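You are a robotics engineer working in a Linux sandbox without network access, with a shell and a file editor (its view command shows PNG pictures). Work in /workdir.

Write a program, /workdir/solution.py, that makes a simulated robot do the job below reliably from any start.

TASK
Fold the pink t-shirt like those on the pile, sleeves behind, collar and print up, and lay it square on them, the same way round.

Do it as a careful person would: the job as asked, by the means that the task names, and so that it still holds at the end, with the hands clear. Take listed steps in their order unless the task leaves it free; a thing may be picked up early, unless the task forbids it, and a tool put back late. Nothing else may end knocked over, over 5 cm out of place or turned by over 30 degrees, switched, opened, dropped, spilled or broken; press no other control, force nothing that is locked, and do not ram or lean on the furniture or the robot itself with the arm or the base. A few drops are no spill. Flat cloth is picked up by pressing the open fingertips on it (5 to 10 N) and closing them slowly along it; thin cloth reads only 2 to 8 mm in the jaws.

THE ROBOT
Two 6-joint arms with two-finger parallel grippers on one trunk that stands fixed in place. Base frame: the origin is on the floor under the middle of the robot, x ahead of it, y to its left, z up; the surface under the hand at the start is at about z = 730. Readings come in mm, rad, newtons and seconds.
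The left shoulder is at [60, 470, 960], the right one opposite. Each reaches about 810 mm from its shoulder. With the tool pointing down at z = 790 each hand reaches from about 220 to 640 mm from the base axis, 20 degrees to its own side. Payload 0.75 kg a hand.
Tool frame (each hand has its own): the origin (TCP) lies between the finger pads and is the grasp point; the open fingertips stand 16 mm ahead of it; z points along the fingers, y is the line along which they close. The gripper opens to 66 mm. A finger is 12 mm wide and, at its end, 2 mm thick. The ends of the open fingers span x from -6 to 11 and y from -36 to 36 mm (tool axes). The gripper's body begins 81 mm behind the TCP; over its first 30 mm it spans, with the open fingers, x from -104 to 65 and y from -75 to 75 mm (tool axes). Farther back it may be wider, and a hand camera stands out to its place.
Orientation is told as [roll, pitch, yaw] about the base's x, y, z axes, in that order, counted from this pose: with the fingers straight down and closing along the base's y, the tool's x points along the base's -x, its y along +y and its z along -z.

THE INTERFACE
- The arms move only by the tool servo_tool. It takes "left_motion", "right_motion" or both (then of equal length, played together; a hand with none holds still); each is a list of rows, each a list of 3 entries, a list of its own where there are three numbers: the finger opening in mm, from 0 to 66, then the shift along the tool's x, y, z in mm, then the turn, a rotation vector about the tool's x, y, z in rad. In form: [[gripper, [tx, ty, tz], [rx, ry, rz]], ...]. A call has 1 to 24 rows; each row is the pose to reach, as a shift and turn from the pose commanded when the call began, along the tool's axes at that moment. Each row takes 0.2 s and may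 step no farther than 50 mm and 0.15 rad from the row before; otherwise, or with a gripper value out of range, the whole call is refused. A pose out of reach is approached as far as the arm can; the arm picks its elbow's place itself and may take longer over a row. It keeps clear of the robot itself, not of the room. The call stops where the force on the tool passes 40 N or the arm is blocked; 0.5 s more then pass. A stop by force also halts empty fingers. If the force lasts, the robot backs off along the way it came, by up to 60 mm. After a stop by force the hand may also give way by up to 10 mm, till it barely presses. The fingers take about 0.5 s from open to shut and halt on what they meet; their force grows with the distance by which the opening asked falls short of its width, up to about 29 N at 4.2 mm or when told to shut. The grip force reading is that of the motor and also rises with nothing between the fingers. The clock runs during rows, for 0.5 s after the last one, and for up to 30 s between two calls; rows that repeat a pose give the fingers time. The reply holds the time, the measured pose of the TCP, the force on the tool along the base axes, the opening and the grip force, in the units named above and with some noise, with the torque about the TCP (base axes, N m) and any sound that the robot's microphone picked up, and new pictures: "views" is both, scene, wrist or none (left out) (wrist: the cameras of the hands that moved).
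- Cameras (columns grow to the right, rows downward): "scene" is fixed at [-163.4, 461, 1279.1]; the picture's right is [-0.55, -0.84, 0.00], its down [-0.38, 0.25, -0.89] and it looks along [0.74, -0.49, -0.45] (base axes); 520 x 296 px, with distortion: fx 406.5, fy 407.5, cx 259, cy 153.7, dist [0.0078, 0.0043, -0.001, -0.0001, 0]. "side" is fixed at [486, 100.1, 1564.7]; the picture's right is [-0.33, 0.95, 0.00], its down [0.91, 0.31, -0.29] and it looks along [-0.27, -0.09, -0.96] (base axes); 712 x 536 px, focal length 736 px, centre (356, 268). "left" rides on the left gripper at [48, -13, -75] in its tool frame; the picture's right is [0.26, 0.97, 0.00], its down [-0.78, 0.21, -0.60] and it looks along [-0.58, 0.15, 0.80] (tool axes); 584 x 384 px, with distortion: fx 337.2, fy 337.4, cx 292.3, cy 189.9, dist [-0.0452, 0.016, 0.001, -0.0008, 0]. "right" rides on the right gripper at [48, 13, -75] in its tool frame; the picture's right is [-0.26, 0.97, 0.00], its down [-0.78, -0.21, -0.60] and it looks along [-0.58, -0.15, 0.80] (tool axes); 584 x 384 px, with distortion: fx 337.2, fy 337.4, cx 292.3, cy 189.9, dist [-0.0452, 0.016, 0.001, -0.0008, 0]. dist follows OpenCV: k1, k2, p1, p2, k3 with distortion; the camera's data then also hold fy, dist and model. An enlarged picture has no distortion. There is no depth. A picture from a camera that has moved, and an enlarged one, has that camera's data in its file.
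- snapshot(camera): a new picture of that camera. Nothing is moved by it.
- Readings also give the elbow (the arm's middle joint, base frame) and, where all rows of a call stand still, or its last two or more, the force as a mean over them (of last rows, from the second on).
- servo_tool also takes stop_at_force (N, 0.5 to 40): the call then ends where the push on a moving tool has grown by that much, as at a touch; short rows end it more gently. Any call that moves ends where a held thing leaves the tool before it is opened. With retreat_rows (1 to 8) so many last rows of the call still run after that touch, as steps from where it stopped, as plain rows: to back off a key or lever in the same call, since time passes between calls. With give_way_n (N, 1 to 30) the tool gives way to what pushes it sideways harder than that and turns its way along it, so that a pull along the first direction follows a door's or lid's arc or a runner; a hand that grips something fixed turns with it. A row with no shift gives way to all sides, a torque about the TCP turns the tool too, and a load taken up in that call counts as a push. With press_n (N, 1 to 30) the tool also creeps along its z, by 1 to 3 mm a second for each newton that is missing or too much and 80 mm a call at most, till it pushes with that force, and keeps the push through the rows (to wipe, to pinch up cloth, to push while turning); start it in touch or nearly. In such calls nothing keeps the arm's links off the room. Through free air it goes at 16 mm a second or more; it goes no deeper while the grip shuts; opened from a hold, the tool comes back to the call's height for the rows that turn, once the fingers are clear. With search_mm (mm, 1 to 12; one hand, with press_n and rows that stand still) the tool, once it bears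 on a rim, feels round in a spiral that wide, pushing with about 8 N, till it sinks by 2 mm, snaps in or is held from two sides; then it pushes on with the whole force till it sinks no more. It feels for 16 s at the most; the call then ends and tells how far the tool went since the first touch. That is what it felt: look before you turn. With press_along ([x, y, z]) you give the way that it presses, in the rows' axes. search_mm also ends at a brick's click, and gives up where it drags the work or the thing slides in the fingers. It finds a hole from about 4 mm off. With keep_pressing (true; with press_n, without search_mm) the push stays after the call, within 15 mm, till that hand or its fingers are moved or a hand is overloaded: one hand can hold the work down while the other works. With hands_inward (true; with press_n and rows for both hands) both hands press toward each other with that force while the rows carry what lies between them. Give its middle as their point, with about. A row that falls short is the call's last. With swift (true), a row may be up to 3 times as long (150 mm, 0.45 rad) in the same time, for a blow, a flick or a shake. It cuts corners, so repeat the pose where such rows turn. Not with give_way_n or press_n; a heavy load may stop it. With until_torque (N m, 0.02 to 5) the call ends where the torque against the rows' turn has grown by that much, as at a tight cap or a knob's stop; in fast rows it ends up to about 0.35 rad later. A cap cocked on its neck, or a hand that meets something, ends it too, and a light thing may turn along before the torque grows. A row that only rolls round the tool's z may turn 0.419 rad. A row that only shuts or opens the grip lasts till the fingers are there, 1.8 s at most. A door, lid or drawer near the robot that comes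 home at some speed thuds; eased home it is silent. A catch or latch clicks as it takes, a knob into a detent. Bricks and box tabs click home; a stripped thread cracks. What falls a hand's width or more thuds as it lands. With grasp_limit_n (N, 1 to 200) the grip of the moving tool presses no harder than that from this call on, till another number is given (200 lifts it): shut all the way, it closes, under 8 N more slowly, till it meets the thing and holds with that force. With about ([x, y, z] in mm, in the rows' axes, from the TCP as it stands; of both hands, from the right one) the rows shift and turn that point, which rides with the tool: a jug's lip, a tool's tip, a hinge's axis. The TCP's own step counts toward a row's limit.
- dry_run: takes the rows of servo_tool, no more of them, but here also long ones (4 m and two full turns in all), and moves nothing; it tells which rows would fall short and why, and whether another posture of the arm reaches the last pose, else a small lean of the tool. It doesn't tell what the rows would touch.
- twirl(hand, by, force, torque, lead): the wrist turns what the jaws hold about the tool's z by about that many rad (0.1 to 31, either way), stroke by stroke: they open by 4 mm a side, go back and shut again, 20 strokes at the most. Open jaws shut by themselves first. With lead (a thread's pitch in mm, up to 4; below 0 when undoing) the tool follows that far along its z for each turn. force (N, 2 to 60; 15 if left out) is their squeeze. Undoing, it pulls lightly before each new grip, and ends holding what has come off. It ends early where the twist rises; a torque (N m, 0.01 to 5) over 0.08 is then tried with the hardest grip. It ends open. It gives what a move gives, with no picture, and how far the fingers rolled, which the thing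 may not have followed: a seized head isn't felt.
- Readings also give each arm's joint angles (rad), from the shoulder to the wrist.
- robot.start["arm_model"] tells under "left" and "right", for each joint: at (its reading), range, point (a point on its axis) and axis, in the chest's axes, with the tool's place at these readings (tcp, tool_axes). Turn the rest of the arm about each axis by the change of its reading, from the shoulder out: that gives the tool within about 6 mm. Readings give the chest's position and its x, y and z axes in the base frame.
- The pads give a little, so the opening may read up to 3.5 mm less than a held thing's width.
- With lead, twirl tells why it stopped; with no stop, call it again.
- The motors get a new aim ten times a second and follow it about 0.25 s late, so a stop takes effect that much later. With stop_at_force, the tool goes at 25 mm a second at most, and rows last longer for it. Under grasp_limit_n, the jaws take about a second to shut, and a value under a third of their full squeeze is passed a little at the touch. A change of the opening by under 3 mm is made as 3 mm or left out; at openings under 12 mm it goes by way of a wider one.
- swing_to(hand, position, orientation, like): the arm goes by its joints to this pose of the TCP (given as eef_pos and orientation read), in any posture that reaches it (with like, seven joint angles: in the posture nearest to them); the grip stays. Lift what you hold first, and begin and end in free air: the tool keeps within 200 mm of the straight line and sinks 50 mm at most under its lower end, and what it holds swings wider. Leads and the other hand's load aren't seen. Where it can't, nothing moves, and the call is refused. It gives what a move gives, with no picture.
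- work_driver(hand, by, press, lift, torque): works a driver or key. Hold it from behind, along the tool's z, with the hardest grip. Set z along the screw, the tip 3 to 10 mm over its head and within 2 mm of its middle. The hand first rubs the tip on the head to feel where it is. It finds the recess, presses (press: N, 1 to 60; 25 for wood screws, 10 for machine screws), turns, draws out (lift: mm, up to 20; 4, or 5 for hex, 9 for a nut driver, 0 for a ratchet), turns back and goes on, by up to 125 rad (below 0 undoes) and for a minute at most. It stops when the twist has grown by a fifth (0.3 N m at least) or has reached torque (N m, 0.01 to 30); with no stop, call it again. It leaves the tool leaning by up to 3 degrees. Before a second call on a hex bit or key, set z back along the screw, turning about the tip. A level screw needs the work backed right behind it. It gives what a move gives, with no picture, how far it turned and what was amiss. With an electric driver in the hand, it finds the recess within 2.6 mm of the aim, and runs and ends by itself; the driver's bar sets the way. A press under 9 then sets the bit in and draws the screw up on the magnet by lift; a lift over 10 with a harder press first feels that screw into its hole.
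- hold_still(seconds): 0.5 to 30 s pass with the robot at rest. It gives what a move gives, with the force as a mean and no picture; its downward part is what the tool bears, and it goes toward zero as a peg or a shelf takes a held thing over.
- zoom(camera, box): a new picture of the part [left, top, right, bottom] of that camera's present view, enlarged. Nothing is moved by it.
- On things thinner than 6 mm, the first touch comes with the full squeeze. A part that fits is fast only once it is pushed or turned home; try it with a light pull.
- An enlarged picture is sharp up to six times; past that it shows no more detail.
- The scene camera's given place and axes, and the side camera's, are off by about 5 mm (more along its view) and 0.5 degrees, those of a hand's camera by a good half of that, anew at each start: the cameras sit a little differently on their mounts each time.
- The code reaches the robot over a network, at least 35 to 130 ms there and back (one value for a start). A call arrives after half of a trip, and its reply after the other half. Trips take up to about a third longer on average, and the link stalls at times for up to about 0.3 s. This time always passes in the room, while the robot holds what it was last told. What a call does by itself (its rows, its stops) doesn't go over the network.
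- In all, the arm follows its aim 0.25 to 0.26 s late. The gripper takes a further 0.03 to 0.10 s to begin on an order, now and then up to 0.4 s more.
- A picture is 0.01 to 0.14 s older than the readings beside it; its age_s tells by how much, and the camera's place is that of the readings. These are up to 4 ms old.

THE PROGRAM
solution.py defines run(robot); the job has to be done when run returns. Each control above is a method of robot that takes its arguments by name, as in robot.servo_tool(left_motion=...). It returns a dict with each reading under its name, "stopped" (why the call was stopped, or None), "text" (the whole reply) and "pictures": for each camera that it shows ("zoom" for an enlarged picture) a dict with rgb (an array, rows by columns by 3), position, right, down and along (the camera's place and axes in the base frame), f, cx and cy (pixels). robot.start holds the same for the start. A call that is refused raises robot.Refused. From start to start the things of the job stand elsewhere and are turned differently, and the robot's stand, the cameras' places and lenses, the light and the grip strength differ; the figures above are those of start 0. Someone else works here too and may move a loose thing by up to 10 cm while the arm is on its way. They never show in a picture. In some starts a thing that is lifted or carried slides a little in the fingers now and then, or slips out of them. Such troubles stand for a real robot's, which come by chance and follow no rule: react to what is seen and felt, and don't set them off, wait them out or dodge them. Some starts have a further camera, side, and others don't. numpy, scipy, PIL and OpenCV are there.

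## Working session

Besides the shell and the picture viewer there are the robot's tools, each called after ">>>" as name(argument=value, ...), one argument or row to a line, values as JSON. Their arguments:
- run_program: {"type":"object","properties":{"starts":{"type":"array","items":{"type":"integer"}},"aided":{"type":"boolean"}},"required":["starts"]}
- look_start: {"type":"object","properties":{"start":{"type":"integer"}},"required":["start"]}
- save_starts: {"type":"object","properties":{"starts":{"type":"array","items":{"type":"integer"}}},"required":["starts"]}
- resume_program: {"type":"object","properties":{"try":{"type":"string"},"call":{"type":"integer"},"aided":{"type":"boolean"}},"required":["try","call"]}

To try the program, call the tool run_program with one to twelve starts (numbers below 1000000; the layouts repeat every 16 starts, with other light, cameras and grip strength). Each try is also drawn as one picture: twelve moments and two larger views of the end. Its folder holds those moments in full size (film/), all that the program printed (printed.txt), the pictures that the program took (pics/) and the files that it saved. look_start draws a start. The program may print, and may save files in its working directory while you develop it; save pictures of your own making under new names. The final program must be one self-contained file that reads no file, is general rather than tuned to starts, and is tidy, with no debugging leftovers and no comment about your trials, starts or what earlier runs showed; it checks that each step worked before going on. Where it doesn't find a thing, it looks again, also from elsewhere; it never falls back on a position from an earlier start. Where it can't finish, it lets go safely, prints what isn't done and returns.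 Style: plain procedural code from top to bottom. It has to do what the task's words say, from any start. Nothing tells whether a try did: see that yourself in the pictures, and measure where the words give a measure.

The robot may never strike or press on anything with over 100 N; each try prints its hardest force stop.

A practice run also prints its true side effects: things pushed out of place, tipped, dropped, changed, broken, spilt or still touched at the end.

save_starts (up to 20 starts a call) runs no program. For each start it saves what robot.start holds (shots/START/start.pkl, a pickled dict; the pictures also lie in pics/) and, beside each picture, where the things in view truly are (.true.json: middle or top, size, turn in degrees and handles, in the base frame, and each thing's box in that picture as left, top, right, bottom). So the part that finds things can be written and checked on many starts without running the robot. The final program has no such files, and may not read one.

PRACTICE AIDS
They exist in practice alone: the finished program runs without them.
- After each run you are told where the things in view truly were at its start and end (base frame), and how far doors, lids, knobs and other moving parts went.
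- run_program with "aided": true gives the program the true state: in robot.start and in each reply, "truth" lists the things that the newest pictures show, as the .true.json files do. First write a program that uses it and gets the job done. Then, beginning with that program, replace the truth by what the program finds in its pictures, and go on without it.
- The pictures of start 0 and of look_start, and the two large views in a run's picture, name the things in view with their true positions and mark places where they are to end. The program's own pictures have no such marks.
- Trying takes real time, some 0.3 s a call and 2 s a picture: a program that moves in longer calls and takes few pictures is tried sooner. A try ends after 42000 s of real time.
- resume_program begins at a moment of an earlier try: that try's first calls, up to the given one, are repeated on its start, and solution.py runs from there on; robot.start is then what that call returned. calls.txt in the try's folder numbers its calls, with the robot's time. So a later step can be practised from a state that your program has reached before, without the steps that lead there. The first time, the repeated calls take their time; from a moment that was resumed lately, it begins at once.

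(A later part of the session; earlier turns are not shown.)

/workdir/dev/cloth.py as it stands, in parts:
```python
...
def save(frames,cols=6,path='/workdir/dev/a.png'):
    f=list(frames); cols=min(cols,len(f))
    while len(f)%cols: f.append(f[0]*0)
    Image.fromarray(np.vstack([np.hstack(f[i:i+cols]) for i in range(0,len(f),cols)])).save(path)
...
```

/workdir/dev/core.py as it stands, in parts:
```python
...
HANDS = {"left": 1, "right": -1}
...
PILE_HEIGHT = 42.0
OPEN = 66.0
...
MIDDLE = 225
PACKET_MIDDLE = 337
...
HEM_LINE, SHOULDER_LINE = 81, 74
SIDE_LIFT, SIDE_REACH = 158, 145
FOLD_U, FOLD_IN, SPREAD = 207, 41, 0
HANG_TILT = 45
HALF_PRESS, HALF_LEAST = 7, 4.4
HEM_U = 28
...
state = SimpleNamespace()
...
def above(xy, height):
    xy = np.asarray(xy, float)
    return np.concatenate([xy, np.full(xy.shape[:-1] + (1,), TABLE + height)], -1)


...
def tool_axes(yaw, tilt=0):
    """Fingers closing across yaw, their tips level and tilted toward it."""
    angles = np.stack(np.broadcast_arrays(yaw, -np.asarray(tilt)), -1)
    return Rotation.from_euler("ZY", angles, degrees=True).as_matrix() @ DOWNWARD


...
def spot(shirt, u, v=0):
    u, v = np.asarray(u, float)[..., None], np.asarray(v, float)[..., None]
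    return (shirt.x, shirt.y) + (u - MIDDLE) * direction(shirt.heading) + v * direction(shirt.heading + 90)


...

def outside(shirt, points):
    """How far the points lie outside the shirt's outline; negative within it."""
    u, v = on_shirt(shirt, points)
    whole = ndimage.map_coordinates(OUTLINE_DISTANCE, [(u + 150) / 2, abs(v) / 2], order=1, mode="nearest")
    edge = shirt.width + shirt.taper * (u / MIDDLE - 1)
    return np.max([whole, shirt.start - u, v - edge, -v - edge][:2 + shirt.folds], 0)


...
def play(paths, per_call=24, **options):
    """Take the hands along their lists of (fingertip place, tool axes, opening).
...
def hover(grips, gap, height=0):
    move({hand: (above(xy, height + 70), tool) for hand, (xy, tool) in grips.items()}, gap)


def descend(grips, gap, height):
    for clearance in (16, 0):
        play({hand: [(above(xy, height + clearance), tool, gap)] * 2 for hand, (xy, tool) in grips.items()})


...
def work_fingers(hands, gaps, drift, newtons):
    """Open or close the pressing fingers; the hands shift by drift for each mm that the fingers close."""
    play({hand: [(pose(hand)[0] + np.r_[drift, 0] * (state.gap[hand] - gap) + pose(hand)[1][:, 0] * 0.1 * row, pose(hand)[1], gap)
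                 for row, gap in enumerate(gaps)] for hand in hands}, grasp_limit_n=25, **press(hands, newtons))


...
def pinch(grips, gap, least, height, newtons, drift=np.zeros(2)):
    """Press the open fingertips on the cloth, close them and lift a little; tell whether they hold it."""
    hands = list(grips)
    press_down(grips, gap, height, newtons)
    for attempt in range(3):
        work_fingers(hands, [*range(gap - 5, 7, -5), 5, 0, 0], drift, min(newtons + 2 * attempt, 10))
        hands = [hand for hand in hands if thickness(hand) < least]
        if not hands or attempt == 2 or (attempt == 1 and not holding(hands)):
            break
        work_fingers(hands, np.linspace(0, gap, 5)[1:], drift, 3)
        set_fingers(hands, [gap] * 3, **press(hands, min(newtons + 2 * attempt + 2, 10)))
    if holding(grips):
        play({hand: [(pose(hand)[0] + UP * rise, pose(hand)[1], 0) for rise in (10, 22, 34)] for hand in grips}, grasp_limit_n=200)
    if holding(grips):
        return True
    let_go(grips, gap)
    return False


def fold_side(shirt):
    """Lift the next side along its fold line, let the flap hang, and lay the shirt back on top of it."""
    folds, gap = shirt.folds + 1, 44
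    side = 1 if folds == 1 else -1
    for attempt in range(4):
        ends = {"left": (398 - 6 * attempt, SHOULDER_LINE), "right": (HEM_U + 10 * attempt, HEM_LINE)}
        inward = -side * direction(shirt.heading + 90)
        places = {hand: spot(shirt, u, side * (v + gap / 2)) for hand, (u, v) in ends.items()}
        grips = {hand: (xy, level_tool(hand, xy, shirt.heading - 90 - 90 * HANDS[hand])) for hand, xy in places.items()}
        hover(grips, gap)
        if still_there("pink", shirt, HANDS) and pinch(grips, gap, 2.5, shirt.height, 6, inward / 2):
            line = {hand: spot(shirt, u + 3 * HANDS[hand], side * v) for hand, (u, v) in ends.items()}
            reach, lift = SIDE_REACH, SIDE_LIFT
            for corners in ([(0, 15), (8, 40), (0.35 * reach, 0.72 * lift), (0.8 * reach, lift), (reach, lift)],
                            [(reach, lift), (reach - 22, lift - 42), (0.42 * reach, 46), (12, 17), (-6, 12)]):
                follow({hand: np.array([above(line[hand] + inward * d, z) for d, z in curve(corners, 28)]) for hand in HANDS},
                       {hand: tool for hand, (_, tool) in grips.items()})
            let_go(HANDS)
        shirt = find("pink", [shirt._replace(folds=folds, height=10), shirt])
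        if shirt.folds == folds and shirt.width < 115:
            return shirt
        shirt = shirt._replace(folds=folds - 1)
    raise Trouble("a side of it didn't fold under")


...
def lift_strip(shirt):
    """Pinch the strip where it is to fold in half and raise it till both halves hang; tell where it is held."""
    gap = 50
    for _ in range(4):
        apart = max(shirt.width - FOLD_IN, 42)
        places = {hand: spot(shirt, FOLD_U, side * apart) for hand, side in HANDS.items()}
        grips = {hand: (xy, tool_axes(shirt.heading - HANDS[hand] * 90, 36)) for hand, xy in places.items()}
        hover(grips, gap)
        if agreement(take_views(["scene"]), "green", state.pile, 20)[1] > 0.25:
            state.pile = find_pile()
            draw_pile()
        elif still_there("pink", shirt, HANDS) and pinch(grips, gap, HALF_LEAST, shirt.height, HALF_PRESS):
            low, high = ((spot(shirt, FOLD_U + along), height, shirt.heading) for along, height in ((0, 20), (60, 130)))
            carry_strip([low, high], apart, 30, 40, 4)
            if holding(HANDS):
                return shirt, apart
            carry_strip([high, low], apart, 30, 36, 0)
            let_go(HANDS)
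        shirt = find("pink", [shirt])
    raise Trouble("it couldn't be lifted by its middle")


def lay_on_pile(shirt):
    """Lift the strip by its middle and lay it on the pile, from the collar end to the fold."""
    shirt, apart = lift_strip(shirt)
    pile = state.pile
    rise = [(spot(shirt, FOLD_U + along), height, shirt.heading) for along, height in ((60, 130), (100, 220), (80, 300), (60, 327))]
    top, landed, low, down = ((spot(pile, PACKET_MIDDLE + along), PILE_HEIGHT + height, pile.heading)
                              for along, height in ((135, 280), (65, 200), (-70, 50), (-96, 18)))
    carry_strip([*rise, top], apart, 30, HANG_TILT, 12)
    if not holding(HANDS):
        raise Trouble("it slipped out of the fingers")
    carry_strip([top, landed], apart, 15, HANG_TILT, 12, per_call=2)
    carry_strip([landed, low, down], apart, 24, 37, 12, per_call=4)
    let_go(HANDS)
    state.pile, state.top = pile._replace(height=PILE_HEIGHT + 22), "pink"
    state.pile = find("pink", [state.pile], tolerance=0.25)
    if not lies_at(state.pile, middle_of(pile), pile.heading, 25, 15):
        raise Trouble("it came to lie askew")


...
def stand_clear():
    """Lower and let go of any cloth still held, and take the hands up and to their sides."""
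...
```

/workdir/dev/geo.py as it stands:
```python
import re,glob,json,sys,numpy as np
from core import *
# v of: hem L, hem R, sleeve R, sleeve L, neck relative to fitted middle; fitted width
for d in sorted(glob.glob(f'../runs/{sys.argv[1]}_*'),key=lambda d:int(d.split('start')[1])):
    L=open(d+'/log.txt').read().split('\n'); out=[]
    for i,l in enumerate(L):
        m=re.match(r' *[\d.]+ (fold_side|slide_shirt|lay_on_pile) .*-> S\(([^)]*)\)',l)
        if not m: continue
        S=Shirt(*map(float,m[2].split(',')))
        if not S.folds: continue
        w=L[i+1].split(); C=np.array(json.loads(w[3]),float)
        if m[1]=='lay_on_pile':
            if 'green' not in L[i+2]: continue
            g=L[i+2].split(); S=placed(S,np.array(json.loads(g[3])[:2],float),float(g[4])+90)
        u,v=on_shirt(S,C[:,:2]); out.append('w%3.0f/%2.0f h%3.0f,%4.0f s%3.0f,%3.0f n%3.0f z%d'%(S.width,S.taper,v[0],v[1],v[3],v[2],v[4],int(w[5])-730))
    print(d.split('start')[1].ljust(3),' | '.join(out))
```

View /workdir/dev/a.png

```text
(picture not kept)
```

```bash
cd /workdir/dev; python geo.py 023 | cut -c1-170; cat > gr.py <<'E'
import sys,glob,re
for d in sorted(glob.glob(f'../runs/{sys.argv[1]}_*'),key=lambda d:int(d.split('start')[1])):
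    L=open(d+'/log.txt').read().split('\n'); out=[]
    for i,l in enumerate(L):
        if ' pinch (' in l:
            j=i-1; n=0
            while '    . ' in L[j]: n+=1; j-=1
            k=[x for x in L[i:] if '    . ' in x][0]; out.append('%s n%d'%(' '.join('%s/%s'%w for w in re.findall(r'w([\d.]+)/(\d+)',k)),n))
    print(d.split('start')[1],' | '.join(out))
E
python gr.py 023; rm -f a.png; python st.py 023 fold_side:1 6 310
```

```text
14  w 79/-4 h 48,-169 s-41,-254 n -8 z24 | w 90/-4 h 58, -33 s-42, 35 n  6 z32 | w 95/-4 h 68, -31 s-39, 40 n  4 z27
17  w 82/-7 h 45,-174 s-46,-259 n-10 z28 | w 82/-13 h 47, -44 s-61, 25 n 12 z34 | w 79/-2 h 22, -23 s-58, 24 n  8 z34 | w 78/25 h 70, -26 s-38, 35 n 10 z85
18  w 83/-1 h 41,-169 s-35,-258 n -7 z25 | w 91/-4 h 46, -45 s-33, 34 n  5 z33 | w 91/ 5 h 31, -38 s-33, 34 n -5 z30 | w 92/23 h 48, -66 s 13, 20 n-11 z92
19  w 81/-4 h 35,-175 s-48,-264 n-18 z25 | w 90/-1 h 35, -37 s-49, 34 n-10 z29 | w 93/-1 h 37, -33 s-45, 39 n -8 z27 | w 90/15 h 39, -43 s 23, 21 n-12 z84
21  w 73/-7 h 45,-177 s-29,-260 n-11 z28 | w 86/-3 h 51, -35 s-35, 32 n -4 z31 | w 86/ 4 h 20, -32 s-38, 25 n-11 z26 | w 83/30 h 53, -42 s -7, 17 n  1 z84
22  w 79/ 6 h 24,-173 s-34,-259 n -9 z24 | w 91/ 1 h 35, -47 s-49, 46 n -4 z24 | w 92/ 1 h 38, -41 s-42, 53 n  2 z23 | w 93/ 9 h 47, -21 s-12, 37 n-25 z84
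23  w 79/ 2 h 46,-173 s-45,-265 n-19 z24 | w 89/-3 h 50, -51 s-46, 45 n-15 z28 | w 86/ 3 h 26, -28 s-40, 47 n-12 z29 | w 86/22 h 45, -65 s-29, 35 n-23 z86
24  w 81/-5 h 49,-173 s-48,-261 n-14 z25 | w 92/-6 h 47, -48 s-44, 44 n -7 z28 | w 92/-2 h 40, -40 s-39, 49 n -3 z26 | w 89/ 6 h 27, -10 s  0, 39 n-15 z92
25  w 82/-0 h 22,-180 s 52,-261 n-11 z22 | w 90/-5 h 32, -56 s 54, 41 n -7 z27 | w 86/ 2 h 26, -34 s 57, 46 n -3 z27 | w 88/23 h 82, -74 s  7, 18 n-23 z91
27  w 71/-8 h 45,-176 s-49,-261 n-16 z27 | w 75/-12 h 57, -29 s-54, 14 n 14 z37 | w 74/-0 h 46,  -3 s-50, 13 n 13 z30 | w 70/ 9 h 57, -14 s-47, 19 n 10 z97
28  w 73/-9 h 46,-167 s-48,-258 n-16 z28 | w 80/-8 h 48, -35 s-56, 35 n 18 z33 | w 78/ 4 h 21, -19 s-62, 26 n  6 z31 | w 71/49 h106, -65 s-34, 33 n  9 z86
29  w 79/-5 h 35,-174 s-51,-259 n-13 z25 | w 91/-2 h 41, -50 s-58, 29 n -1 z32 | w 89/ 6 h 26, -33 s-52, 35 n  1 z28 | w 90/17 h 68, -44 s -1, 17 n -7 z81
14 3.6/32 3.5/25 n5 | 3.0/32 3.5/32 n6 | 6.0/24 6.2/24 n5
17 3.6/20 4.3/14 n6 | 3.6/7 4.8/4 n6 | 7.2/10 7.2/8 n6
18 3.6/33 3.3/33 n6 | 3.0/33 3.0/32 n7 | 6.0/24 5.4/28 n7
19 3.5/31 3.5/31 n6 | 3.3/31 3.3/31 n7 | 6.6/26 6.6/26 n6
21 1.8/33 3.5/25 n11 | 3.5/27 3.2/23 n6 | 6.1/26 5.9/30 n5
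22 3.6/33 3.6/33 n5 | 3.6/24 3.2/33 n6 | 5.8/25 6.1/26 n5
23 3.6/23 4.8/6 n6 | 3.2/23 3.9/22 n7 | 7.0/6 6.6/10 n7
24 3.5/28 3.3/28 n5 | 3.3/28 3.7/28 n7 | 6.6/23 6.4/25 n5
25 3.7/29 3.7/29 n5 | 3.1/29 3.4/29 n6 | 5.8/28 6.5/24 n5
27 3.8/9 4.1/7 n6 | 3.5/8 3.2/27 n6 | 7.5/16 6.7/15 n6
28 3.5/33 3.8/33 n5 | 3.2/33 3.5/33 n7 | 4.9/30 5.7/25 n6
29 4.3/7 4.4/6 n6 | 3.7/6 4.6/4 n7 | 6.3/10 6.8/7 n6
```

View /workdir/dev/a.png

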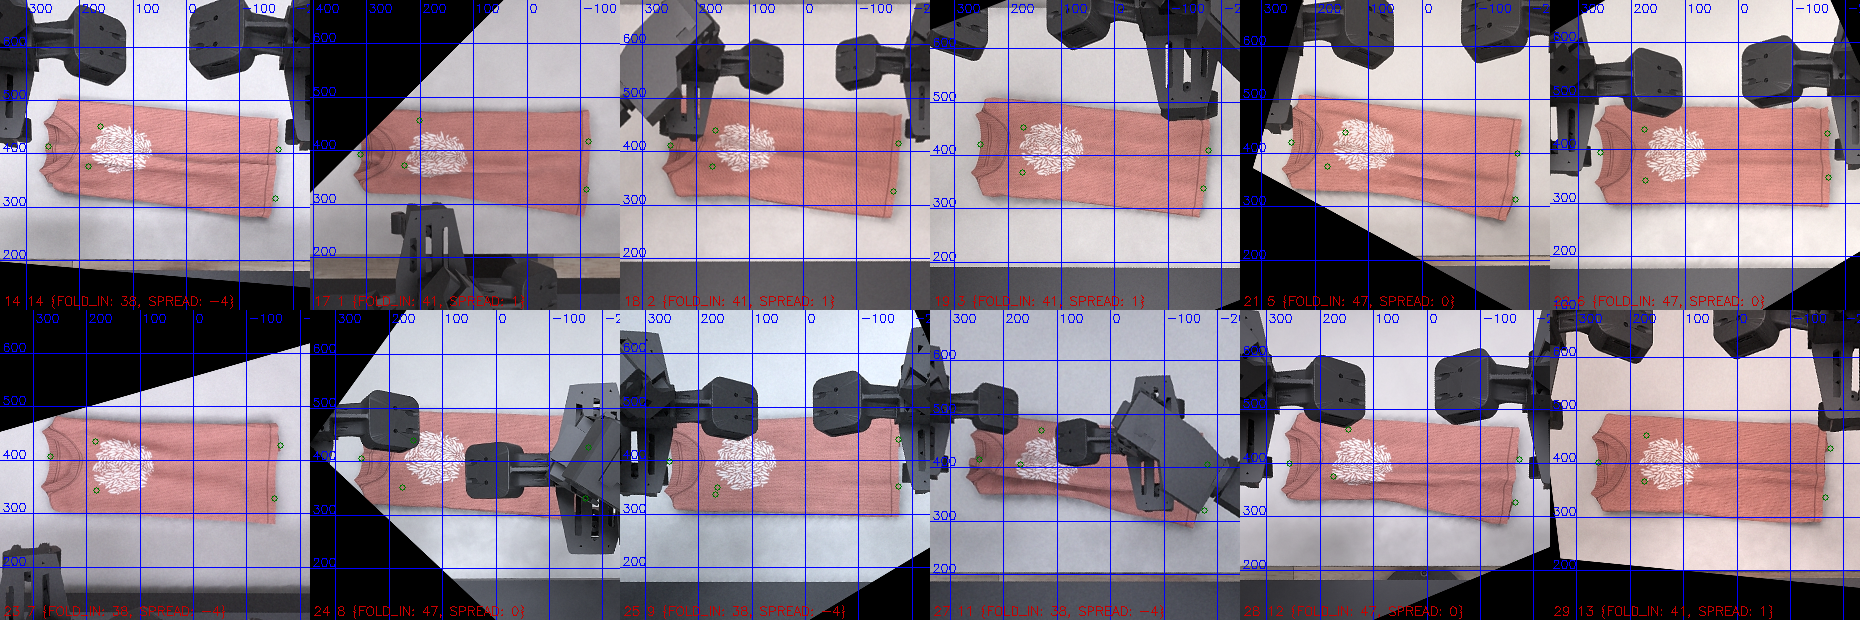

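```bash
cd /workdir/dev; grep -n "grasp_limit" *.py | cut -c1-60 | head -12; for s in 29 19; do grep -B4 " pinch (" ../runs/023_start$s/log.txt | sed 's/F\[[^]]*\]//g' | cut -c1-200 | head -12; done
```

```text
core.py:631:                 for row, gap in enumerate(gaps)
core.py:650:        play({hand: [(pose(hand)[0] + UP * rise,
core_013.py:603:        play(paths, press_n=press, grasp_lim
core_014.py:627:                 for row, gap in enumerate(g
lib1.py:139:    kw=dict(grasp_limit_n=25) if mode==2 else {}
lib1.py:159:    play({h:[(S[h]['p']+sh[h]*min(1,(i+1)/(len(g
 52.2     . 3 P l[316,226,734]w44.0/0 r[280,-144,732]w44.0/0
 53.4     . 3 P l[316,226,734]w44.0/0 r[280,-144,730]w44.0/0
 56.1     . 10 P l[333,222,734]w4.4/7 r[298,-145,730]w4.5/6
 57.4     . 3  l[330,228,757]w4.3/7 r[298,-152,752]w4.4/6
 57.4 pinch ({l[315,225],r[280,-144]},44,2.50,2,6,[0,0]) -> True
--
 76.6     . 3 P l[496,216,735]w44.1/0 r[474,-154,730]w43.7/0
 77.8     . 3 P l[497,216,735]w44.2/0 r[475,-153,729]w43.8/0
 80.5     . 10 P l[484,220,735]w3.9/7 r[465,-153,729]w5.0/5
 81.8     . 3  l[472,223,750]w3.7/7 r[452,-156,743]w4.6/4
 81.8 pinch ({l[495,217],r[475,-152]},44,2.50,10,6,[0,0]) -> True
--
 32.7     . 3 P l[315,226,731]w43.6/0 r[282,-148,733]w43.8/0
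 33.9     . 3 P l[316,225,731]w43.6/0 r[282,-148,733]w43.8/0
 36.5     . 10 P l[336,221,731]w3.5/31 r[298,-150,734]w3.7/32
 37.7     . 3  l[334,226,756]w3.5/31 r[297,-157,755]w3.5/31
 37.7 pinch ({l[316,222],r[281,-147]},44,2.50,2,6,[0,0]) -> True
--
 56.5     . 3 P l[502,214,732]w44.0/0 r[474,-159,734]w43.3/0
 57.7     . 3 P l[502,214,731]w44.0/1 r[474,-159,734]w43.3/0
 60.3     . 10 P l[489,215,731]w3.3/31 r[463,-159,734]w3.3/31
 61.5     . 3  l[474,217,745]w3.3/30 r[450,-163,748]w3.3/32
 61.5 pinch ({l[498,213],r[474,-156]},44,2.50,10,6,[0,0]) -> True
--
```

```bash
cd /workdir/dev; python - <<'E'
s=open('core.py').read()
def rep(a,b,n=1):
    global s
    assert s.count(a)==n,(a,s.count(a)); s=s.replace(a,b)
rep('FOLD_U, FOLD_IN, SPREAD = 207, 41, 0\n','FOLD_U, FOLD_IN, SPREAD = 207, 44, 2\nPEEL = 40\nLIMIT = {"grasp_limit_n": 25}\n')
rep('''        ends = {"left": (398 - 6 * attempt, SHOULDER_LINE), "right": (HEM_U + 10 * attempt, HEM_LINE)}
''','''        ends = {"left": (398 - 6 * attempt, SHOULDER_LINE), "right": (HEM_U + 10 * attempt, HEM_LINE)}
        if shirt.folds:
            ends = {hand: (u, v + np.clip(80 - half_width(shirt, u), -6, 14)) for hand, (u, v) in ends.items()}
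''')
rep('''def outside(shirt, points):''','''def half_width(shirt, u):
    return shirt.width + shirt.taper * (u / MIDDLE - 1)


def outside(shirt, points):''')
rep("edge = shirt.width + shirt.taper * (u / MIDDLE - 1)\n","edge = half_width(shirt, u)\n")
rep("((0, 20), (60, 130))","((0, 20), (0.6 * PEEL, 130))")
rep("((60, 130), (100, 220), (80, 300), (60, 327))","((0.6 * PEEL, 130), (PEEL, 220), (PEEL, 300), (PEEL, 327))")
rep("grasp_limit_n=25, **press","**LIMIT, **press")
rep(", grasp_limit_n=200)",")")
open('core.py','w').write(s)
E
cat > v3.py <<'E'
def square(pile,along,v,z,tilt=12):
    g={h:(spot(pile,PACKET_MIDDLE+along,s*140),tool_axes(pile.heading-s*90,tilt)) for h,s in HANDS.items()}
    hover(g,OPEN,PILE_HEIGHT); descend(g,OPEN,z)
    for w in (115,v,v): play({h:[(above(spot(pile,PACKET_MIDDLE+along,s*w),z),g[h][1],OPEN)]*2 for h,s in HANDS.items()})
    play({h:[(above(spot(pile,PACKET_MIDDLE+along,s*w),zz),g[h][1],OPEN) for w,zz in ((v+15,z+3),(v+35,z+15),(v+40,z+50))] for h,s in HANDS.items()})
def ex():
    f=lay_on_pile
    def g(shirt):
        pile=state.pile; f(shirt); stand_clear(); square(pile,*SQ)
    globals()['lay_on_pile']=g
EXTRA=[ex]
S1,S2=(40,93,36),(40,85,47)
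VARIANTS={L:dict(SQ=(S1,S2)[k%2],**({'LIMIT':{}} if L in (1,13,7,8,14,5) else {})) for k,L in enumerate((14,1,2,3,5,6,7,8,9,11,12,13))}
E
python fk.py 0 | cut -c1-120; cat core.py tail.py v3.py > ../solution.py
```

```text
0 (438, -336) -9 pushes [([433, -338], -5, 19, -95)] t 144 calls 82
    survey.look_at t6 gap 88
    find_pile.find t2 gap 104
    slide_shirt.hover t6 gap 70
    slide_shirt.press_down t9 gap 112
    slide_shirt.carry_along t7 gap 112
    slide_shirt.shift_by t2 gap 112
    slide_shirt.find t5 gap 58
    fold_side.hover t5 gap 78
    fold_side.pinch t16 gap 162
    fold_side.follow t10 gap 168
    fold_side.let_go t5 gap 168
    fold_side.find t5 gap 71
    draw_pile.hover t3 gap 99
    draw_pile.press_down t4 gap 427
    draw_pile.carry_along t3 gap 278
    draw_pile.shift_by t1 gap 223
    draw_pile.find t2 gap 184
    lay_on_pile.lift_strip t13 gap 33
    lay_on_pile.carry_strip t13 gap 43
    lay_on_pile.let_go t2 gap 43
    lay_on_pile.find t2 gap 78
    stand_clear.move t6 gap 148
    put_pile_back.pp t13 gap 256
    put_pile_back.find t2 gap 451
```

>>> run_program(
  starts=[14,17,18,19,21,22,23,24,25,27,28,29],
  aided=true,
)

```text
start 14: the program ran to its end; ended at 180 s after 157 calls; force stops 0; side effects: none; picture: runs/024_start14/film.png
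truly, at the start (base frame, mm): stencilled pink t-shirt middle [449.0, -34.0, 732.0], its own corners (two of the hem, then the upper outer ends) [[225.0, 142.0, 732.0], [211.0, -191.0, 732.0], [553.0, -291.0, 733.0], [574.0, 213.0, 733.0]], the middle of its top edge [652.0, -43.0, 732.0], 100% lying open; folded green t-shirt middle [383.0, -454.0, 761.0], turned -99.0 degrees; folded yellow t-shirt middle [393.0, -457.0, 740.0], turned -101.0 degrees
truly, at the end (base frame, mm): stencilled pink t-shirt middle [375.0, -442.0, 786.0], its own corners (two of the hem, then the upper outer ends) [[451.0, -420.0, 775.0], [444.0, -493.0, 779.0], [436.0, -436.0, 790.0], [406.0, -461.0, 778.0]], the middle of its top edge [490.0, -465.0, 773.0], 29% lying open; folded green t-shirt middle [394.0, -446.0, 761.0], turned -99.0 degrees; folded yellow t-shirt middle [404.0, -450.0, 740.0], turned -102.0 degrees
L 14 {'SQ': (40, 93, 36), 'LIMIT': {}}
t 180.3

start 17: the program ran to its end; ended at 189 s after 158 calls; force stops 0; side effects: none; picture: runs/024_start17/film.png
truly, at the start (base frame, mm): stencilled pink t-shirt middle [463.0, 142.0, 732.0], its own corners (two of the hem, then the upper outer ends) [[226.0, 301.0, 732.0], [237.0, -32.0, 732.0], [586.0, -106.0, 733.0], [569.0, 398.0, 733.0]], the middle of its top edge [666.0, 149.0, 732.0], 100% lying open; folded green t-shirt middle [475.0, -314.0, 761.0], turned -61.0 degrees; folded yellow t-shirt middle [481.0, -309.0, 740.0], turned -64.0 degrees
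truly, at the end (base frame, mm): stencilled pink t-shirt middle [462.0, -309.0, 789.0], its own corners (two of the hem, then the upper outer ends) [[466.0, -264.0, 773.0], [531.0, -300.0, 775.0], [491.0, -241.0, 783.0], [485.0, -292.0, 775.0]], the middle of its top edge [565.0, -261.0, 773.0], 28% lying open; folded green t-shirt middle [479.0, -303.0, 761.0], turned -59.0 degrees; folded yellow t-shirt middle [485.0, -299.0, 740.0], turned -62.0 degrees; shut orange tin middle [358.0, -608.0, 740.0], turned -110.0 degrees; shut purple tin middle [300.0, -670.0, 740.0], turned -78.0 degrees; shut green tin middle [407.0, -675.0, 740.0], turned -85.0 degrees
L 1 {'SQ': (40, 85, 47), 'LIMIT': {}}
t 188.8

start 18: the program ran to its end; ended at 189 s after 162 calls; force stops 0; side effects: none; picture: runs/024_start18/film.png
truly, at the start (base frame, mm): stencilled pink t-shirt middle [446.0, -35.0, 732.0], its own corners (two of the hem, then the upper outer ends) [[213.0, 130.0, 732.0], [216.0, -203.0, 732.0], [563.0, -286.0, 733.0], [559.0, 218.0, 733.0]], the middle of its top edge [649.0, -34.0, 732.0], 100% lying open; folded green t-shirt middle [422.0, -545.0, 761.0], turned -60.0 degrees; folded yellow t-shirt middle [428.0, -540.0, 740.0], turned -62.0 degrees
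truly, at the end (base frame, mm): stencilled pink t-shirt middle [409.0, -546.0, 787.0], its own corners (two of the hem, then the upper outer ends) [[416.0, -501.0, 773.0], [483.0, -571.0, 781.0], [468.0, -518.0, 773.0], [443.0, -512.0, 773.0]], the middle of its top edge [516.0, -489.0, 773.0], 32% lying open; folded green t-shirt middle [426.0, -536.0, 761.0], turned -60.0 degrees; folded yellow t-shirt middle [433.0, -531.0, 740.0], turned -63.0 degrees
L 2 {'SQ': (40, 93, 36)}
t 189.0

start 19: the program ran to its end; ended at 178 s after 159 calls; force stops 0; side effects: none; picture: runs/024_start19/film.png
truly, at the start (base frame, mm): stencilled pink t-shirt middle [424.0, 12.0, 732.0], its own corners (two of the hem, then the upper outer ends) [[192.0, 177.0, 732.0], [194.0, -156.0, 732.0], [540.0, -239.0, 733.0], [537.0, 265.0, 733.0]], the middle of its top edge [627.0, 13.0, 732.0], 100% lying open; folded green t-shirt middle [439.0, -445.0, 761.0], turned -109.0 degrees; folded yellow t-shirt middle [449.0, -443.0, 740.0], turned -112.0 degrees
truly, at the end (base frame, mm): stencilled pink t-shirt middle [426.0, -438.0, 785.0], its own corners (two of the hem, then the upper outer ends) [[483.0, -430.0, 780.0], [455.0, -509.0, 776.0], [498.0, -445.0, 774.0], [468.0, -470.0, 773.0]], the middle of its top edge [538.0, -462.0, 773.0], 30% lying open; folded green t-shirt middle [438.0, -449.0, 761.0], turned -107.0 degrees; folded yellow t-shirt middle [449.0, -445.0, 740.0], turned -107.0 degrees; shut orange tin middle [258.0, -708.0, 740.0], turned -110.0 degrees
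L 3 {'SQ': (40, 85, 47)}
t 177.6

start 21: the program ran to its end; ended at 237 s after 195 calls; force stops 0; side effects: none; picture: runs/024_start21/film.png
truly, at the start (base frame, mm): stencilled pink t-shirt middle [497.0, -88.0, 732.0], its own corners (two of the hem, then the upper outer ends) [[298.0, 116.0, 732.0], [240.0, -212.0, 732.0], [567.0, -356.0, 733.0], [653.0, 141.0, 733.0]], the middle of its top edge [697.0, -123.0, 732.0], 100% lying open
truly, at the end (base frame, mm): stencilled pink t-shirt middle [496.0, -545.0, 785.0], its own corners (two of the hem, then the upper outer ends) [[486.0, -437.0, 760.0], [592.0, -539.0, 778.0], [527.0, -511.0, 777.0], [540.0, -490.0, 787.0]], the middle of its top edge [608.0, -516.0, 773.0], 30% lying open; folded green t-shirt middle [510.0, -539.0, 761.0], turned -67.0 degrees; folded yellow t-shirt middle [519.0, -530.0, 740.0], turned -70.0 degrees
L 5 {'SQ': (40, 93, 36), 'LIMIT': {}}
t 236.5

start 22: the program ran to its end; ended at 165 s after 155 calls; force stops 0; side effects: none; picture: runs/024_start22/film.png
truly, at the start (base frame, mm): stencilled pink t-shirt middle [465.0, 115.0, 732.0], its own corners (two of the hem, then the upper outer ends) [[226.0, 271.0, 732.0], [242.0, -62.0, 732.0], [592.0, -131.0, 733.0], [568.0, 373.0, 733.0]], the middle of its top edge [668.0, 125.0, 732.0], 100% lying open; folded green t-shirt middle [398.0, -393.0, 761.0], turned -101.0 degrees; folded yellow t-shirt middle [407.0, -395.0, 740.0], turned -104.0 degrees
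truly, at the end (base frame, mm): stencilled pink t-shirt middle [371.0, -379.0, 786.0], its own corners (two of the hem, then the upper outer ends) [[455.0, -353.0, 778.0], [426.0, -429.0, 776.0], [440.0, -354.0, 796.0], [403.0, -407.0, 783.0]], the middle of its top edge [486.0, -419.0, 773.0], 29% lying open; folded green t-shirt middle [394.0, -386.0, 761.0], turned -102.0 degrees; folded yellow t-shirt middle [403.0, -388.0, 740.0], turned -105.0 degrees; shut orange tin middle [308.0, -658.0, 740.0], turned -110.0 degrees
L 6 {'SQ': (40, 85, 47)}
t 164.5

start 23: the program ran to its end; ended at 177 s after 159 calls; force stops 0; side effects: none; picture: runs/024_start23/film.png
truly, at the start (base frame, mm): stencilled pink t-shirt middle [463.0, 129.0, 732.0], its own corners (two of the hem, then the upper outer ends) [[204.0, 248.0, 732.0], [268.0, -79.0, 732.0], [624.0, -96.0, 732.0], [527.0, 399.0, 733.0]], the middle of its top edge [662.0, 169.0, 732.0], 100% lying open; folded green t-shirt middle [440.0, -347.0, 761.0], turned -86.0 degrees; folded yellow t-shirt middle [452.0, -340.0, 740.0], turned -89.0 degrees
truly, at the end (base frame, mm): stencilled pink t-shirt middle [416.0, -342.0, 787.0], its own corners (two of the hem, then the upper outer ends) [[482.0, -273.0, 782.0], [483.0, -425.0, 776.0], [485.0, -317.0, 786.0], [449.0, -348.0, 777.0]], the middle of its top edge [544.0, -345.0, 773.0], 29% lying open; folded green t-shirt middle [437.0, -342.0, 761.0], turned -85.0 degrees; folded yellow t-shirt middle [449.0, -334.0, 740.0], turned -87.0 degrees; shut orange tin middle [308.0, -608.0, 740.0], turned -110.0 degrees; shut green tin middle [357.0, -675.0, 740.0], turned -85.0 degrees; shut purple tin middle [250.0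, -670.0, 740.0], turned -78.0 degrees
L 7 {'SQ': (40, 93, 36), 'LIMIT': {}}
t 176.6

start 24: the program ran to its end; ended at 207 s after 176 calls; force stops 0; side effects: none; picture: runs/024_start24/film.png
truly, at the start (base frame, mm): stencilled pink t-shirt middle [417.0, -122.0, 732.0], its own corners (two of the hem, then the upper outer ends) [[180.0, 37.0, 732.0], [191.0, -295.0, 732.0], [540.0, -370.0, 733.0], [522.0, 134.0, 732.0]], the middle of its top edge [620.0, -115.0, 732.0], 100% lying open; folded green t-shirt middle [430.0, -580.0, 761.0], turned -84.0 degrees; folded yellow t-shirt middle [442.0, -571.0, 740.0], turned -87.0 degrees
truly, at the end (base frame, mm): stencilled pink t-shirt middle [423.0, -569.0, 788.0], its own corners (two of the hem, then the upper outer ends) [[503.0, -531.0, 779.0], [491.0, -588.0, 777.0], [478.0, -533.0, 793.0], [461.0, -577.0, 785.0]], the middle of its top edge [543.0, -566.0, 773.0], 27% lying open; folded green t-shirt middle [447.0, -573.0, 761.0], turned -85.0 degrees; folded yellow t-shirt middle [460.0, -565.0, 740.0], turned -88.0 degrees
L 8 {'SQ': (40, 85, 47), 'LIMIT': {}}
t 206.9

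start 25: the program ran to its end; ended at 197 s after 165 calls; force stops 0; side effects: none; picture: runs/024_start25/film.png
truly, at the start (base frame, mm): stencilled pink t-shirt middle [440.0, 121.0, 732.0], its own corners (two of the hem, then the upper outer ends) [[242.0, 326.0, 732.0], [183.0, -2.0, 732.0], [508.0, -148.0, 733.0], [598.0, 349.0, 733.0]], the middle of its top edge [640.0, 85.0, 732.0], 100% lying open; folded green t-shirt middle [495.0, -423.0, 761.0], turned -115.0 degrees; folded yellow t-shirt middle [504.0, -419.0, 740.0], turned -118.0 degrees
truly, at the end (base frame, mm): stencilled pink t-shirt middle [480.0, -423.0, 787.0], its own corners (two of the hem, then the upper outer ends) [[545.0, -408.0, 775.0], [564.0, -460.0, 778.0], [542.0, -398.0, 793.0], [511.0, -423.0, 782.0]], the middle of its top edge [593.0, -455.0, 773.0], 28% lying open; folded green t-shirt middle [504.0, -425.0, 761.0], turned -98.0 degrees; folded yellow t-shirt middle [514.0, -430.0, 740.0], turned -102.0 degrees; shut orange tin middle [308.0, -658.0, 740.0], turned -110.0 degrees
L 9 {'SQ': (40, 93, 36)}
t 197.2

start 27: the program ran to its end; ended at 201 s after 172 calls; force stops 0; side effects: none; picture: runs/024_start27/film.png
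truly, at the start (base frame, mm): stencilled pink t-shirt middle [464.0, -64.0, 732.0], its own corners (two of the hem, then the upper outer ends) [[233.0, 103.0, 732.0], [232.0, -230.0, 732.0], [578.0, -317.0, 733.0], [579.0, 188.0, 733.0]], the middle of its top edge [667.0, -64.0, 732.0], 100% lying open
truly, at the end (base frame, mm): stencilled pink t-shirt middle [442.0, -508.0, 785.0], its own corners (two of the hem, then the upper outer ends) [[514.0, -460.0, 776.0], [504.0, -536.0, 776.0], [515.0, -497.0, 773.0], [494.0, -515.0, 779.0]], the middle of its top edge [567.0, -498.0, 773.0], 31% lying open; folded green t-shirt middle [456.0, -507.0, 761.0], turned -89.0 degrees; folded yellow t-shirt middle [467.0, -501.0, 740.0], turned -91.0 degrees
L 11 {'SQ': (40, 85, 47)}
t 201.1

start 28: the program ran to its end; ended at 203 s after 175 calls; force stops 0; side effects: none; picture: runs/024_start28/film.png
truly, at the start (base frame, mm): stencilled pink t-shirt middle [481.0, 138.0, 732.0], its own corners (two of the hem, then the upper outer ends) [[270.0, 330.0, 732.0], [232.0, -1.0, 732.0], [567.0, -125.0, 733.0], [623.0, 376.0, 733.0]], the middle of its top edge [683.0, 116.0, 732.0], 100% lying open
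truly, at the end (base frame, mm): stencilled pink t-shirt middle [538.0, -395.0, 786.0], its own corners (two of the hem, then the upper outer ends) [[625.0, -371.0, 777.0], [595.0, -444.0, 777.0], [596.0, -396.0, 774.0], [574.0, -411.0, 776.0]], the middle of its top edge [654.0, -422.0, 776.0], 30% lying open; folded green t-shirt middle [560.0, -394.0, 761.0], turned -101.0 degrees; folded yellow t-shirt middle [561.0, -397.0, 740.0], turned -99.0 degrees; shut orange tin middle [358.0, -658.0, 740.0], turned -110.0 degrees
L 12 {'SQ': (40, 93, 36)}
t 202.7

start 29: the program ran to its end; ended at 218 s after 176 calls; force stops 0; side effects: none; picture: runs/024_start29/film.png
truly, at the start (base frame, mm): stencilled pink t-shirt middle [499.0, -105.0, 732.0], its own corners (two of the hem, then the upper outer ends) [[305.0, 104.0, 732.0], [239.0, -223.0, 732.0], [562.0, -375.0, 733.0], [661.0, 120.0, 733.0]], the middle of its top edge [698.0, -145.0, 732.0], 100% lying open; folded green t-shirt middle [475.0, -528.0, 761.0], turned -60.0 degrees; folded yellow t-shirt middle [481.0, -523.0, 740.0], turned -63.0 degrees
truly, at the end (base frame, mm): stencilled pink t-shirt middle [451.0, -555.0, 787.0], its own corners (two of the hem, then the upper outer ends) [[496.0, -483.0, 776.0], [534.0, -556.0, 773.0], [499.0, -516.0, 773.0], [475.0, -522.0, 780.0]], the middle of its top edge [558.0, -500.0, 775.0], 29% lying open; folded green t-shirt middle [467.0, -540.0, 761.0], turned -58.0 degrees; folded yellow t-shirt middle [473.0, -535.0, 740.0], turned -61.0 degrees
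L 13 {'SQ': (40, 85, 47), 'LIMIT': {}}
t 217.4
```

```bash
cd /workdir/dev; rm -f a.png; python me.py 024 stand_clear:1 | cut -c1-95; cp a.png b.png; echo; python me.py 024 stand_clear:0; python -c "
from PIL import Image; import numpy as np
a,b=np.array(Image.open('a.png')),np.array(Image.open('b.png')); Image.fromarray(np.vstack([a[:301],b[:301],a[301:],b[301:]])).save('a.png')"; python geo.py 024 | cut -c1-170; python gr.py 024
```

```text
024_14  size 201x231 w 191/191/199 edges L +8 R +4 N +8 F -6 out  4, 5 fill 0.89 neck  97, -3 h
024_17  size 190x239 w 187/184/188 edges L -4 R +4 N +6 F +4 out  4, 2 fill 0.92 neck  96, -8 h
024_18  size 219x243 w 190/206/217 edges L+18 R+12 N +8 F +6 out 11, 3 fill 0.86 neck 102, -4 h
024_19  size 204x236 w 186/189/201 edges L+16 R -2 N +2 F +4 out 11, 3 fill 0.89 neck  99, 16 h
024_21  size 232x226 w 210/213/232 edges L+28 R+14 N -2 F -2 out 18, 2 fill 0.84 neck  99,-18 h
024_22  size 193x235 w 186/188/193 edges L -2 R +6 N+10 F -4 out  3, 1 fill 0.91 neck  97,-12 h
024_23  size 203x254 w 179/183/203 edges L +8 R +6 N+18 F +6 out 10, 9 fill 0.84 neck 107,-12 h
024_24  size 205x232 w 166/178/205 edges L +8 R +8 N +2 F +0 out 14,13 fill 0.80 neck  96, -1 h
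024_25  size 196x230 w 187/189/195 edges L -2 R +8 N+12 F-12 out  4, 2 fill 0.89 neck  92,-15 h
024_27  size 211x239 w 189/195/211 edges L+24 R -2 N +2 F +8 out 11, 4 fill 0.87 neck 111,  7 h
024_28  size 212x234 w 188/194/210 edges L +8 R+14 N +8 F -2 out  9, 8 fill 0.84 neck  97,-11 h
024_29  size 201x236 w 181/186/195 edges L +2 R+10 N+10 F -4 out  7, 7 fill 0.86 neck  99,-16 h

024_14  size 205x231 w 192/195/205 edges L+10 R +6 N +8 F -6 out  4, 6 fill 0.89 neck  98, -4 h37 }
024_17  size 202x240 w 187/187/201 edges L +6 R +8 N +6 F +4 out 10, 3 fill 0.89 neck  96, -8 h43 }
024_18  size 232x240 w 190/213/232 edges L+24 R+20 N +8 F +2 out 14, 6 fill 0.84 neck 100, -3 h53 SQ: (40, 93, 36)
024_19  size 211x236 w 186/196/207 edges L+20 R +2 N +2 F +4 out 11, 5 fill 0.88 neck  94, 13 h40 SQ: (40, 85, 47)
024_21  size 235x225 w 207/215/235 edges L+28 R+18 N -0 F -4 out 13, 7 fill 0.84 neck  96,-18 h41 }
024_22  size 201x236 w 187/193/200 edges L +2 R+10 N+10 F -2 out  5, 2 fill 0.90 neck 100,-13 h37 SQ: (40, 85, 47)
024_23  size 204x255 w 180/186/202 edges L+10 R +6 N+20 F +6 out  7,11 fill 0.84 neck 105,-12 h43 }
024_24  size 209x232 w 166/182/209 edges L +8 R+12 N +4 F -0 out 10,17 fill 0.80 neck  95, -3 h52 }
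024_25  size 201x229 w 188/191/199 edges L +2 R+10 N+14 F-14 out  3, 6 fill 0.88 neck  91,-15 h40 SQ: (40, 93, 36)
024_27  size 220x239 w 188/202/219 edges L+26 R +6 N +2 F +8 out 11, 7 fill 0.86 neck 110,  5 h36 SQ: (40, 85, 47)
024_28  size 220x233 w 188/196/216 edges L+12 R+18 N +6 F -2 out 11,12 fill 0.83 neck  97,-11 h42 SQ: (40, 93, 36)
024_29  size 211x234 w 181/193/206 edges L +2 R+20 N +8 F -4 out  5,12 fill 0.84 neck 100,-17 h53 }
14  w 80/-5 h 39,-168 s-48,-255 n-13 z26 | w 93/-1 h 41, -28 s-51, 39 n  1 z25 | w 95/ 0 h 39, -26 s-47, 43 n  3 z22 | w 95/ 7 h 35, -39 s-13, 16 n -4 z79
17  w 82/-6 h 38,-171 s-41,-259 n-12 z23 | w 90/-2 h 38, -35 s-40, 47 n -3 z28 | w 87/ 5 h 21, -19 s-40, 46 n -3 z28 | w 92/ 9 h 40, -25 s  7, 48 n -8 z85
18  w 76/-8 h 43,-169 s-31,-258 n -7 z28 | w 90/-3 h 41, -30 s-21, 23 n 12 z33 | w 94/ 4 h 35, -24 s-15, 26 n  3 z29 | w 88/36 h 36, -61 s 13, -5 n -3 z95
19  w 79/-6 h 42,-176 s-51,-260 n-11 z28 | w 92/ 0 h 36, -33 s-53, 30 n -1 z29 | w 93/ 3 h 34, -23 s-49, 33 n -1 z27 | w 95/ 7 h 30, -56 s-13, 20 n 13 z82
21  w 90/-10 h108,-176 s-17,-261 n-17 z26 | w 90/-4 h103, -36 s-19, 23 n  4 z34 | w 93/ 1 h 77, -33 s-17, 21 n -4 z33 | w100/22 h106, -34 s 35, 19 n-18 z83
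22  w 83/-3 h 47,-174 s-37,-258 n-15 z25 | w 92/-0 h 48, -38 s-47, 48 n -6 z25 | w 91/ 3 h 43, -26 s-41, 53 n -1 z24 | w 92/16 h 47, -36 s-19, 41 n-13 z79
23  w 80/ 2 h 36,-175 s-36,-266 n-20 z24 | w 90/-9 h 50, -54 s-40, 34 n -5 z32 | w 86/ 1 h 34, -30 s-35, 39 n -2 z30 | w 86/25 h 67, -84 s -5, 22 n-12 z85
24  w 81/-5 h 38,-172 s-42,-261 n-22 z26 | w 79/-16 h 43, -40 s-53, 25 n 18 z36 | w 76/-4 h 32, -20 s-51, 24 n 13 z36 | w 77/28 h 37, -19 s -5, 37 n -3 z94
25  w 82/-0 h 30,-177 s-26,-262 n-11 z28 | w 92/-1 h 30, -56 s-27, 38 n -9 z27 | w 90/ 2 h 31, -37 s-20, 42 n -4 z27 | w 89/20 h 26, -25 s  6, 33 n-15 z82
27  w 73/-7 h 47,-184 s-47,-259 n-10 z29 | w 91/ 1 h 39, -36 s-38, 24 n  7 z29 | w 96/ 4 h 43, -25 s-32, 26 n  1 z25 | w 95/16 h 45, -32 s -9,  7 n  5 z78
28  w 74/-9 h 48,-171 s-52,-257 n -8 z31 | w 89/-7 h 44, -38 s-42, 29 n 11 z33 | w 91/-2 h 33, -34 s-43, 21 n -2 z33 | w 86/29 h 35, -42 s-13,  4 n-11 z84
29  w 79/-8 h 42,-174 s-55,-259 n-15 z27 | w 91/-4 h 39, -40 s-59, 31 n  3 z29 | w 90/ 4 h 31, -28 s-55, 35 n  3 z27 | w 85/26 h 33, -51 s 11,  1 n-17 z95
14 4.0/10 3.8/20 n5 | 3.6/21 3.4/13 n6 | 7.4/14 6.2/18 n5
17 3.5/20 4.2/20 n6 | 4.2/8 3.2/20 n7 | 7.3/9 7.8/9 n6
18 3.6/33 3.3/33 n6 | 3.0/32 3.0/33 n7 | 5.4/28 5.7/26 n6
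19 3.1/31 3.5/31 n6 | 3.3/30 3.1/24 n7 | 6.6/24 5.9/24 n7
21 66.0/0 66.0/0 n0 | 5.0/3 3.4/34 n6 | 3.3/21 2.9/33 n6 | 4.7/23 5.8/24 n8
22 3.6/33 3.6/33 n5 | 3.2/33 2.9/33 n6 | 6.1/26 6.8/26 n5
23 3.7/23 4.2/6 n6 | 4.1/4 3.7/23 n7 | 7.1/8 7.0/7 n6
24 4.0/7 3.5/28 n6 | 3.5/12 3.5/8 n6 | 6.8/14 6.6/14 n6
25 3.4/28 3.4/29 n5 | 3.4/29 3.1/28 n6 | 6.5/24 5.4/23 n5
27 3.2/27 2.9/27 n5 | 3.2/27 3.5/27 n6 | 7.2/14 6.7/11 n6
28 3.2/33 3.5/33 n5 | 3.0/33 3.5/29 n7 | 5.9/28 5.9/24 n5
29 5.1/3 3.8/22 n6 | 3.4/22 4.2/5 n7 | 7.3/10 7.6/8 n6
```

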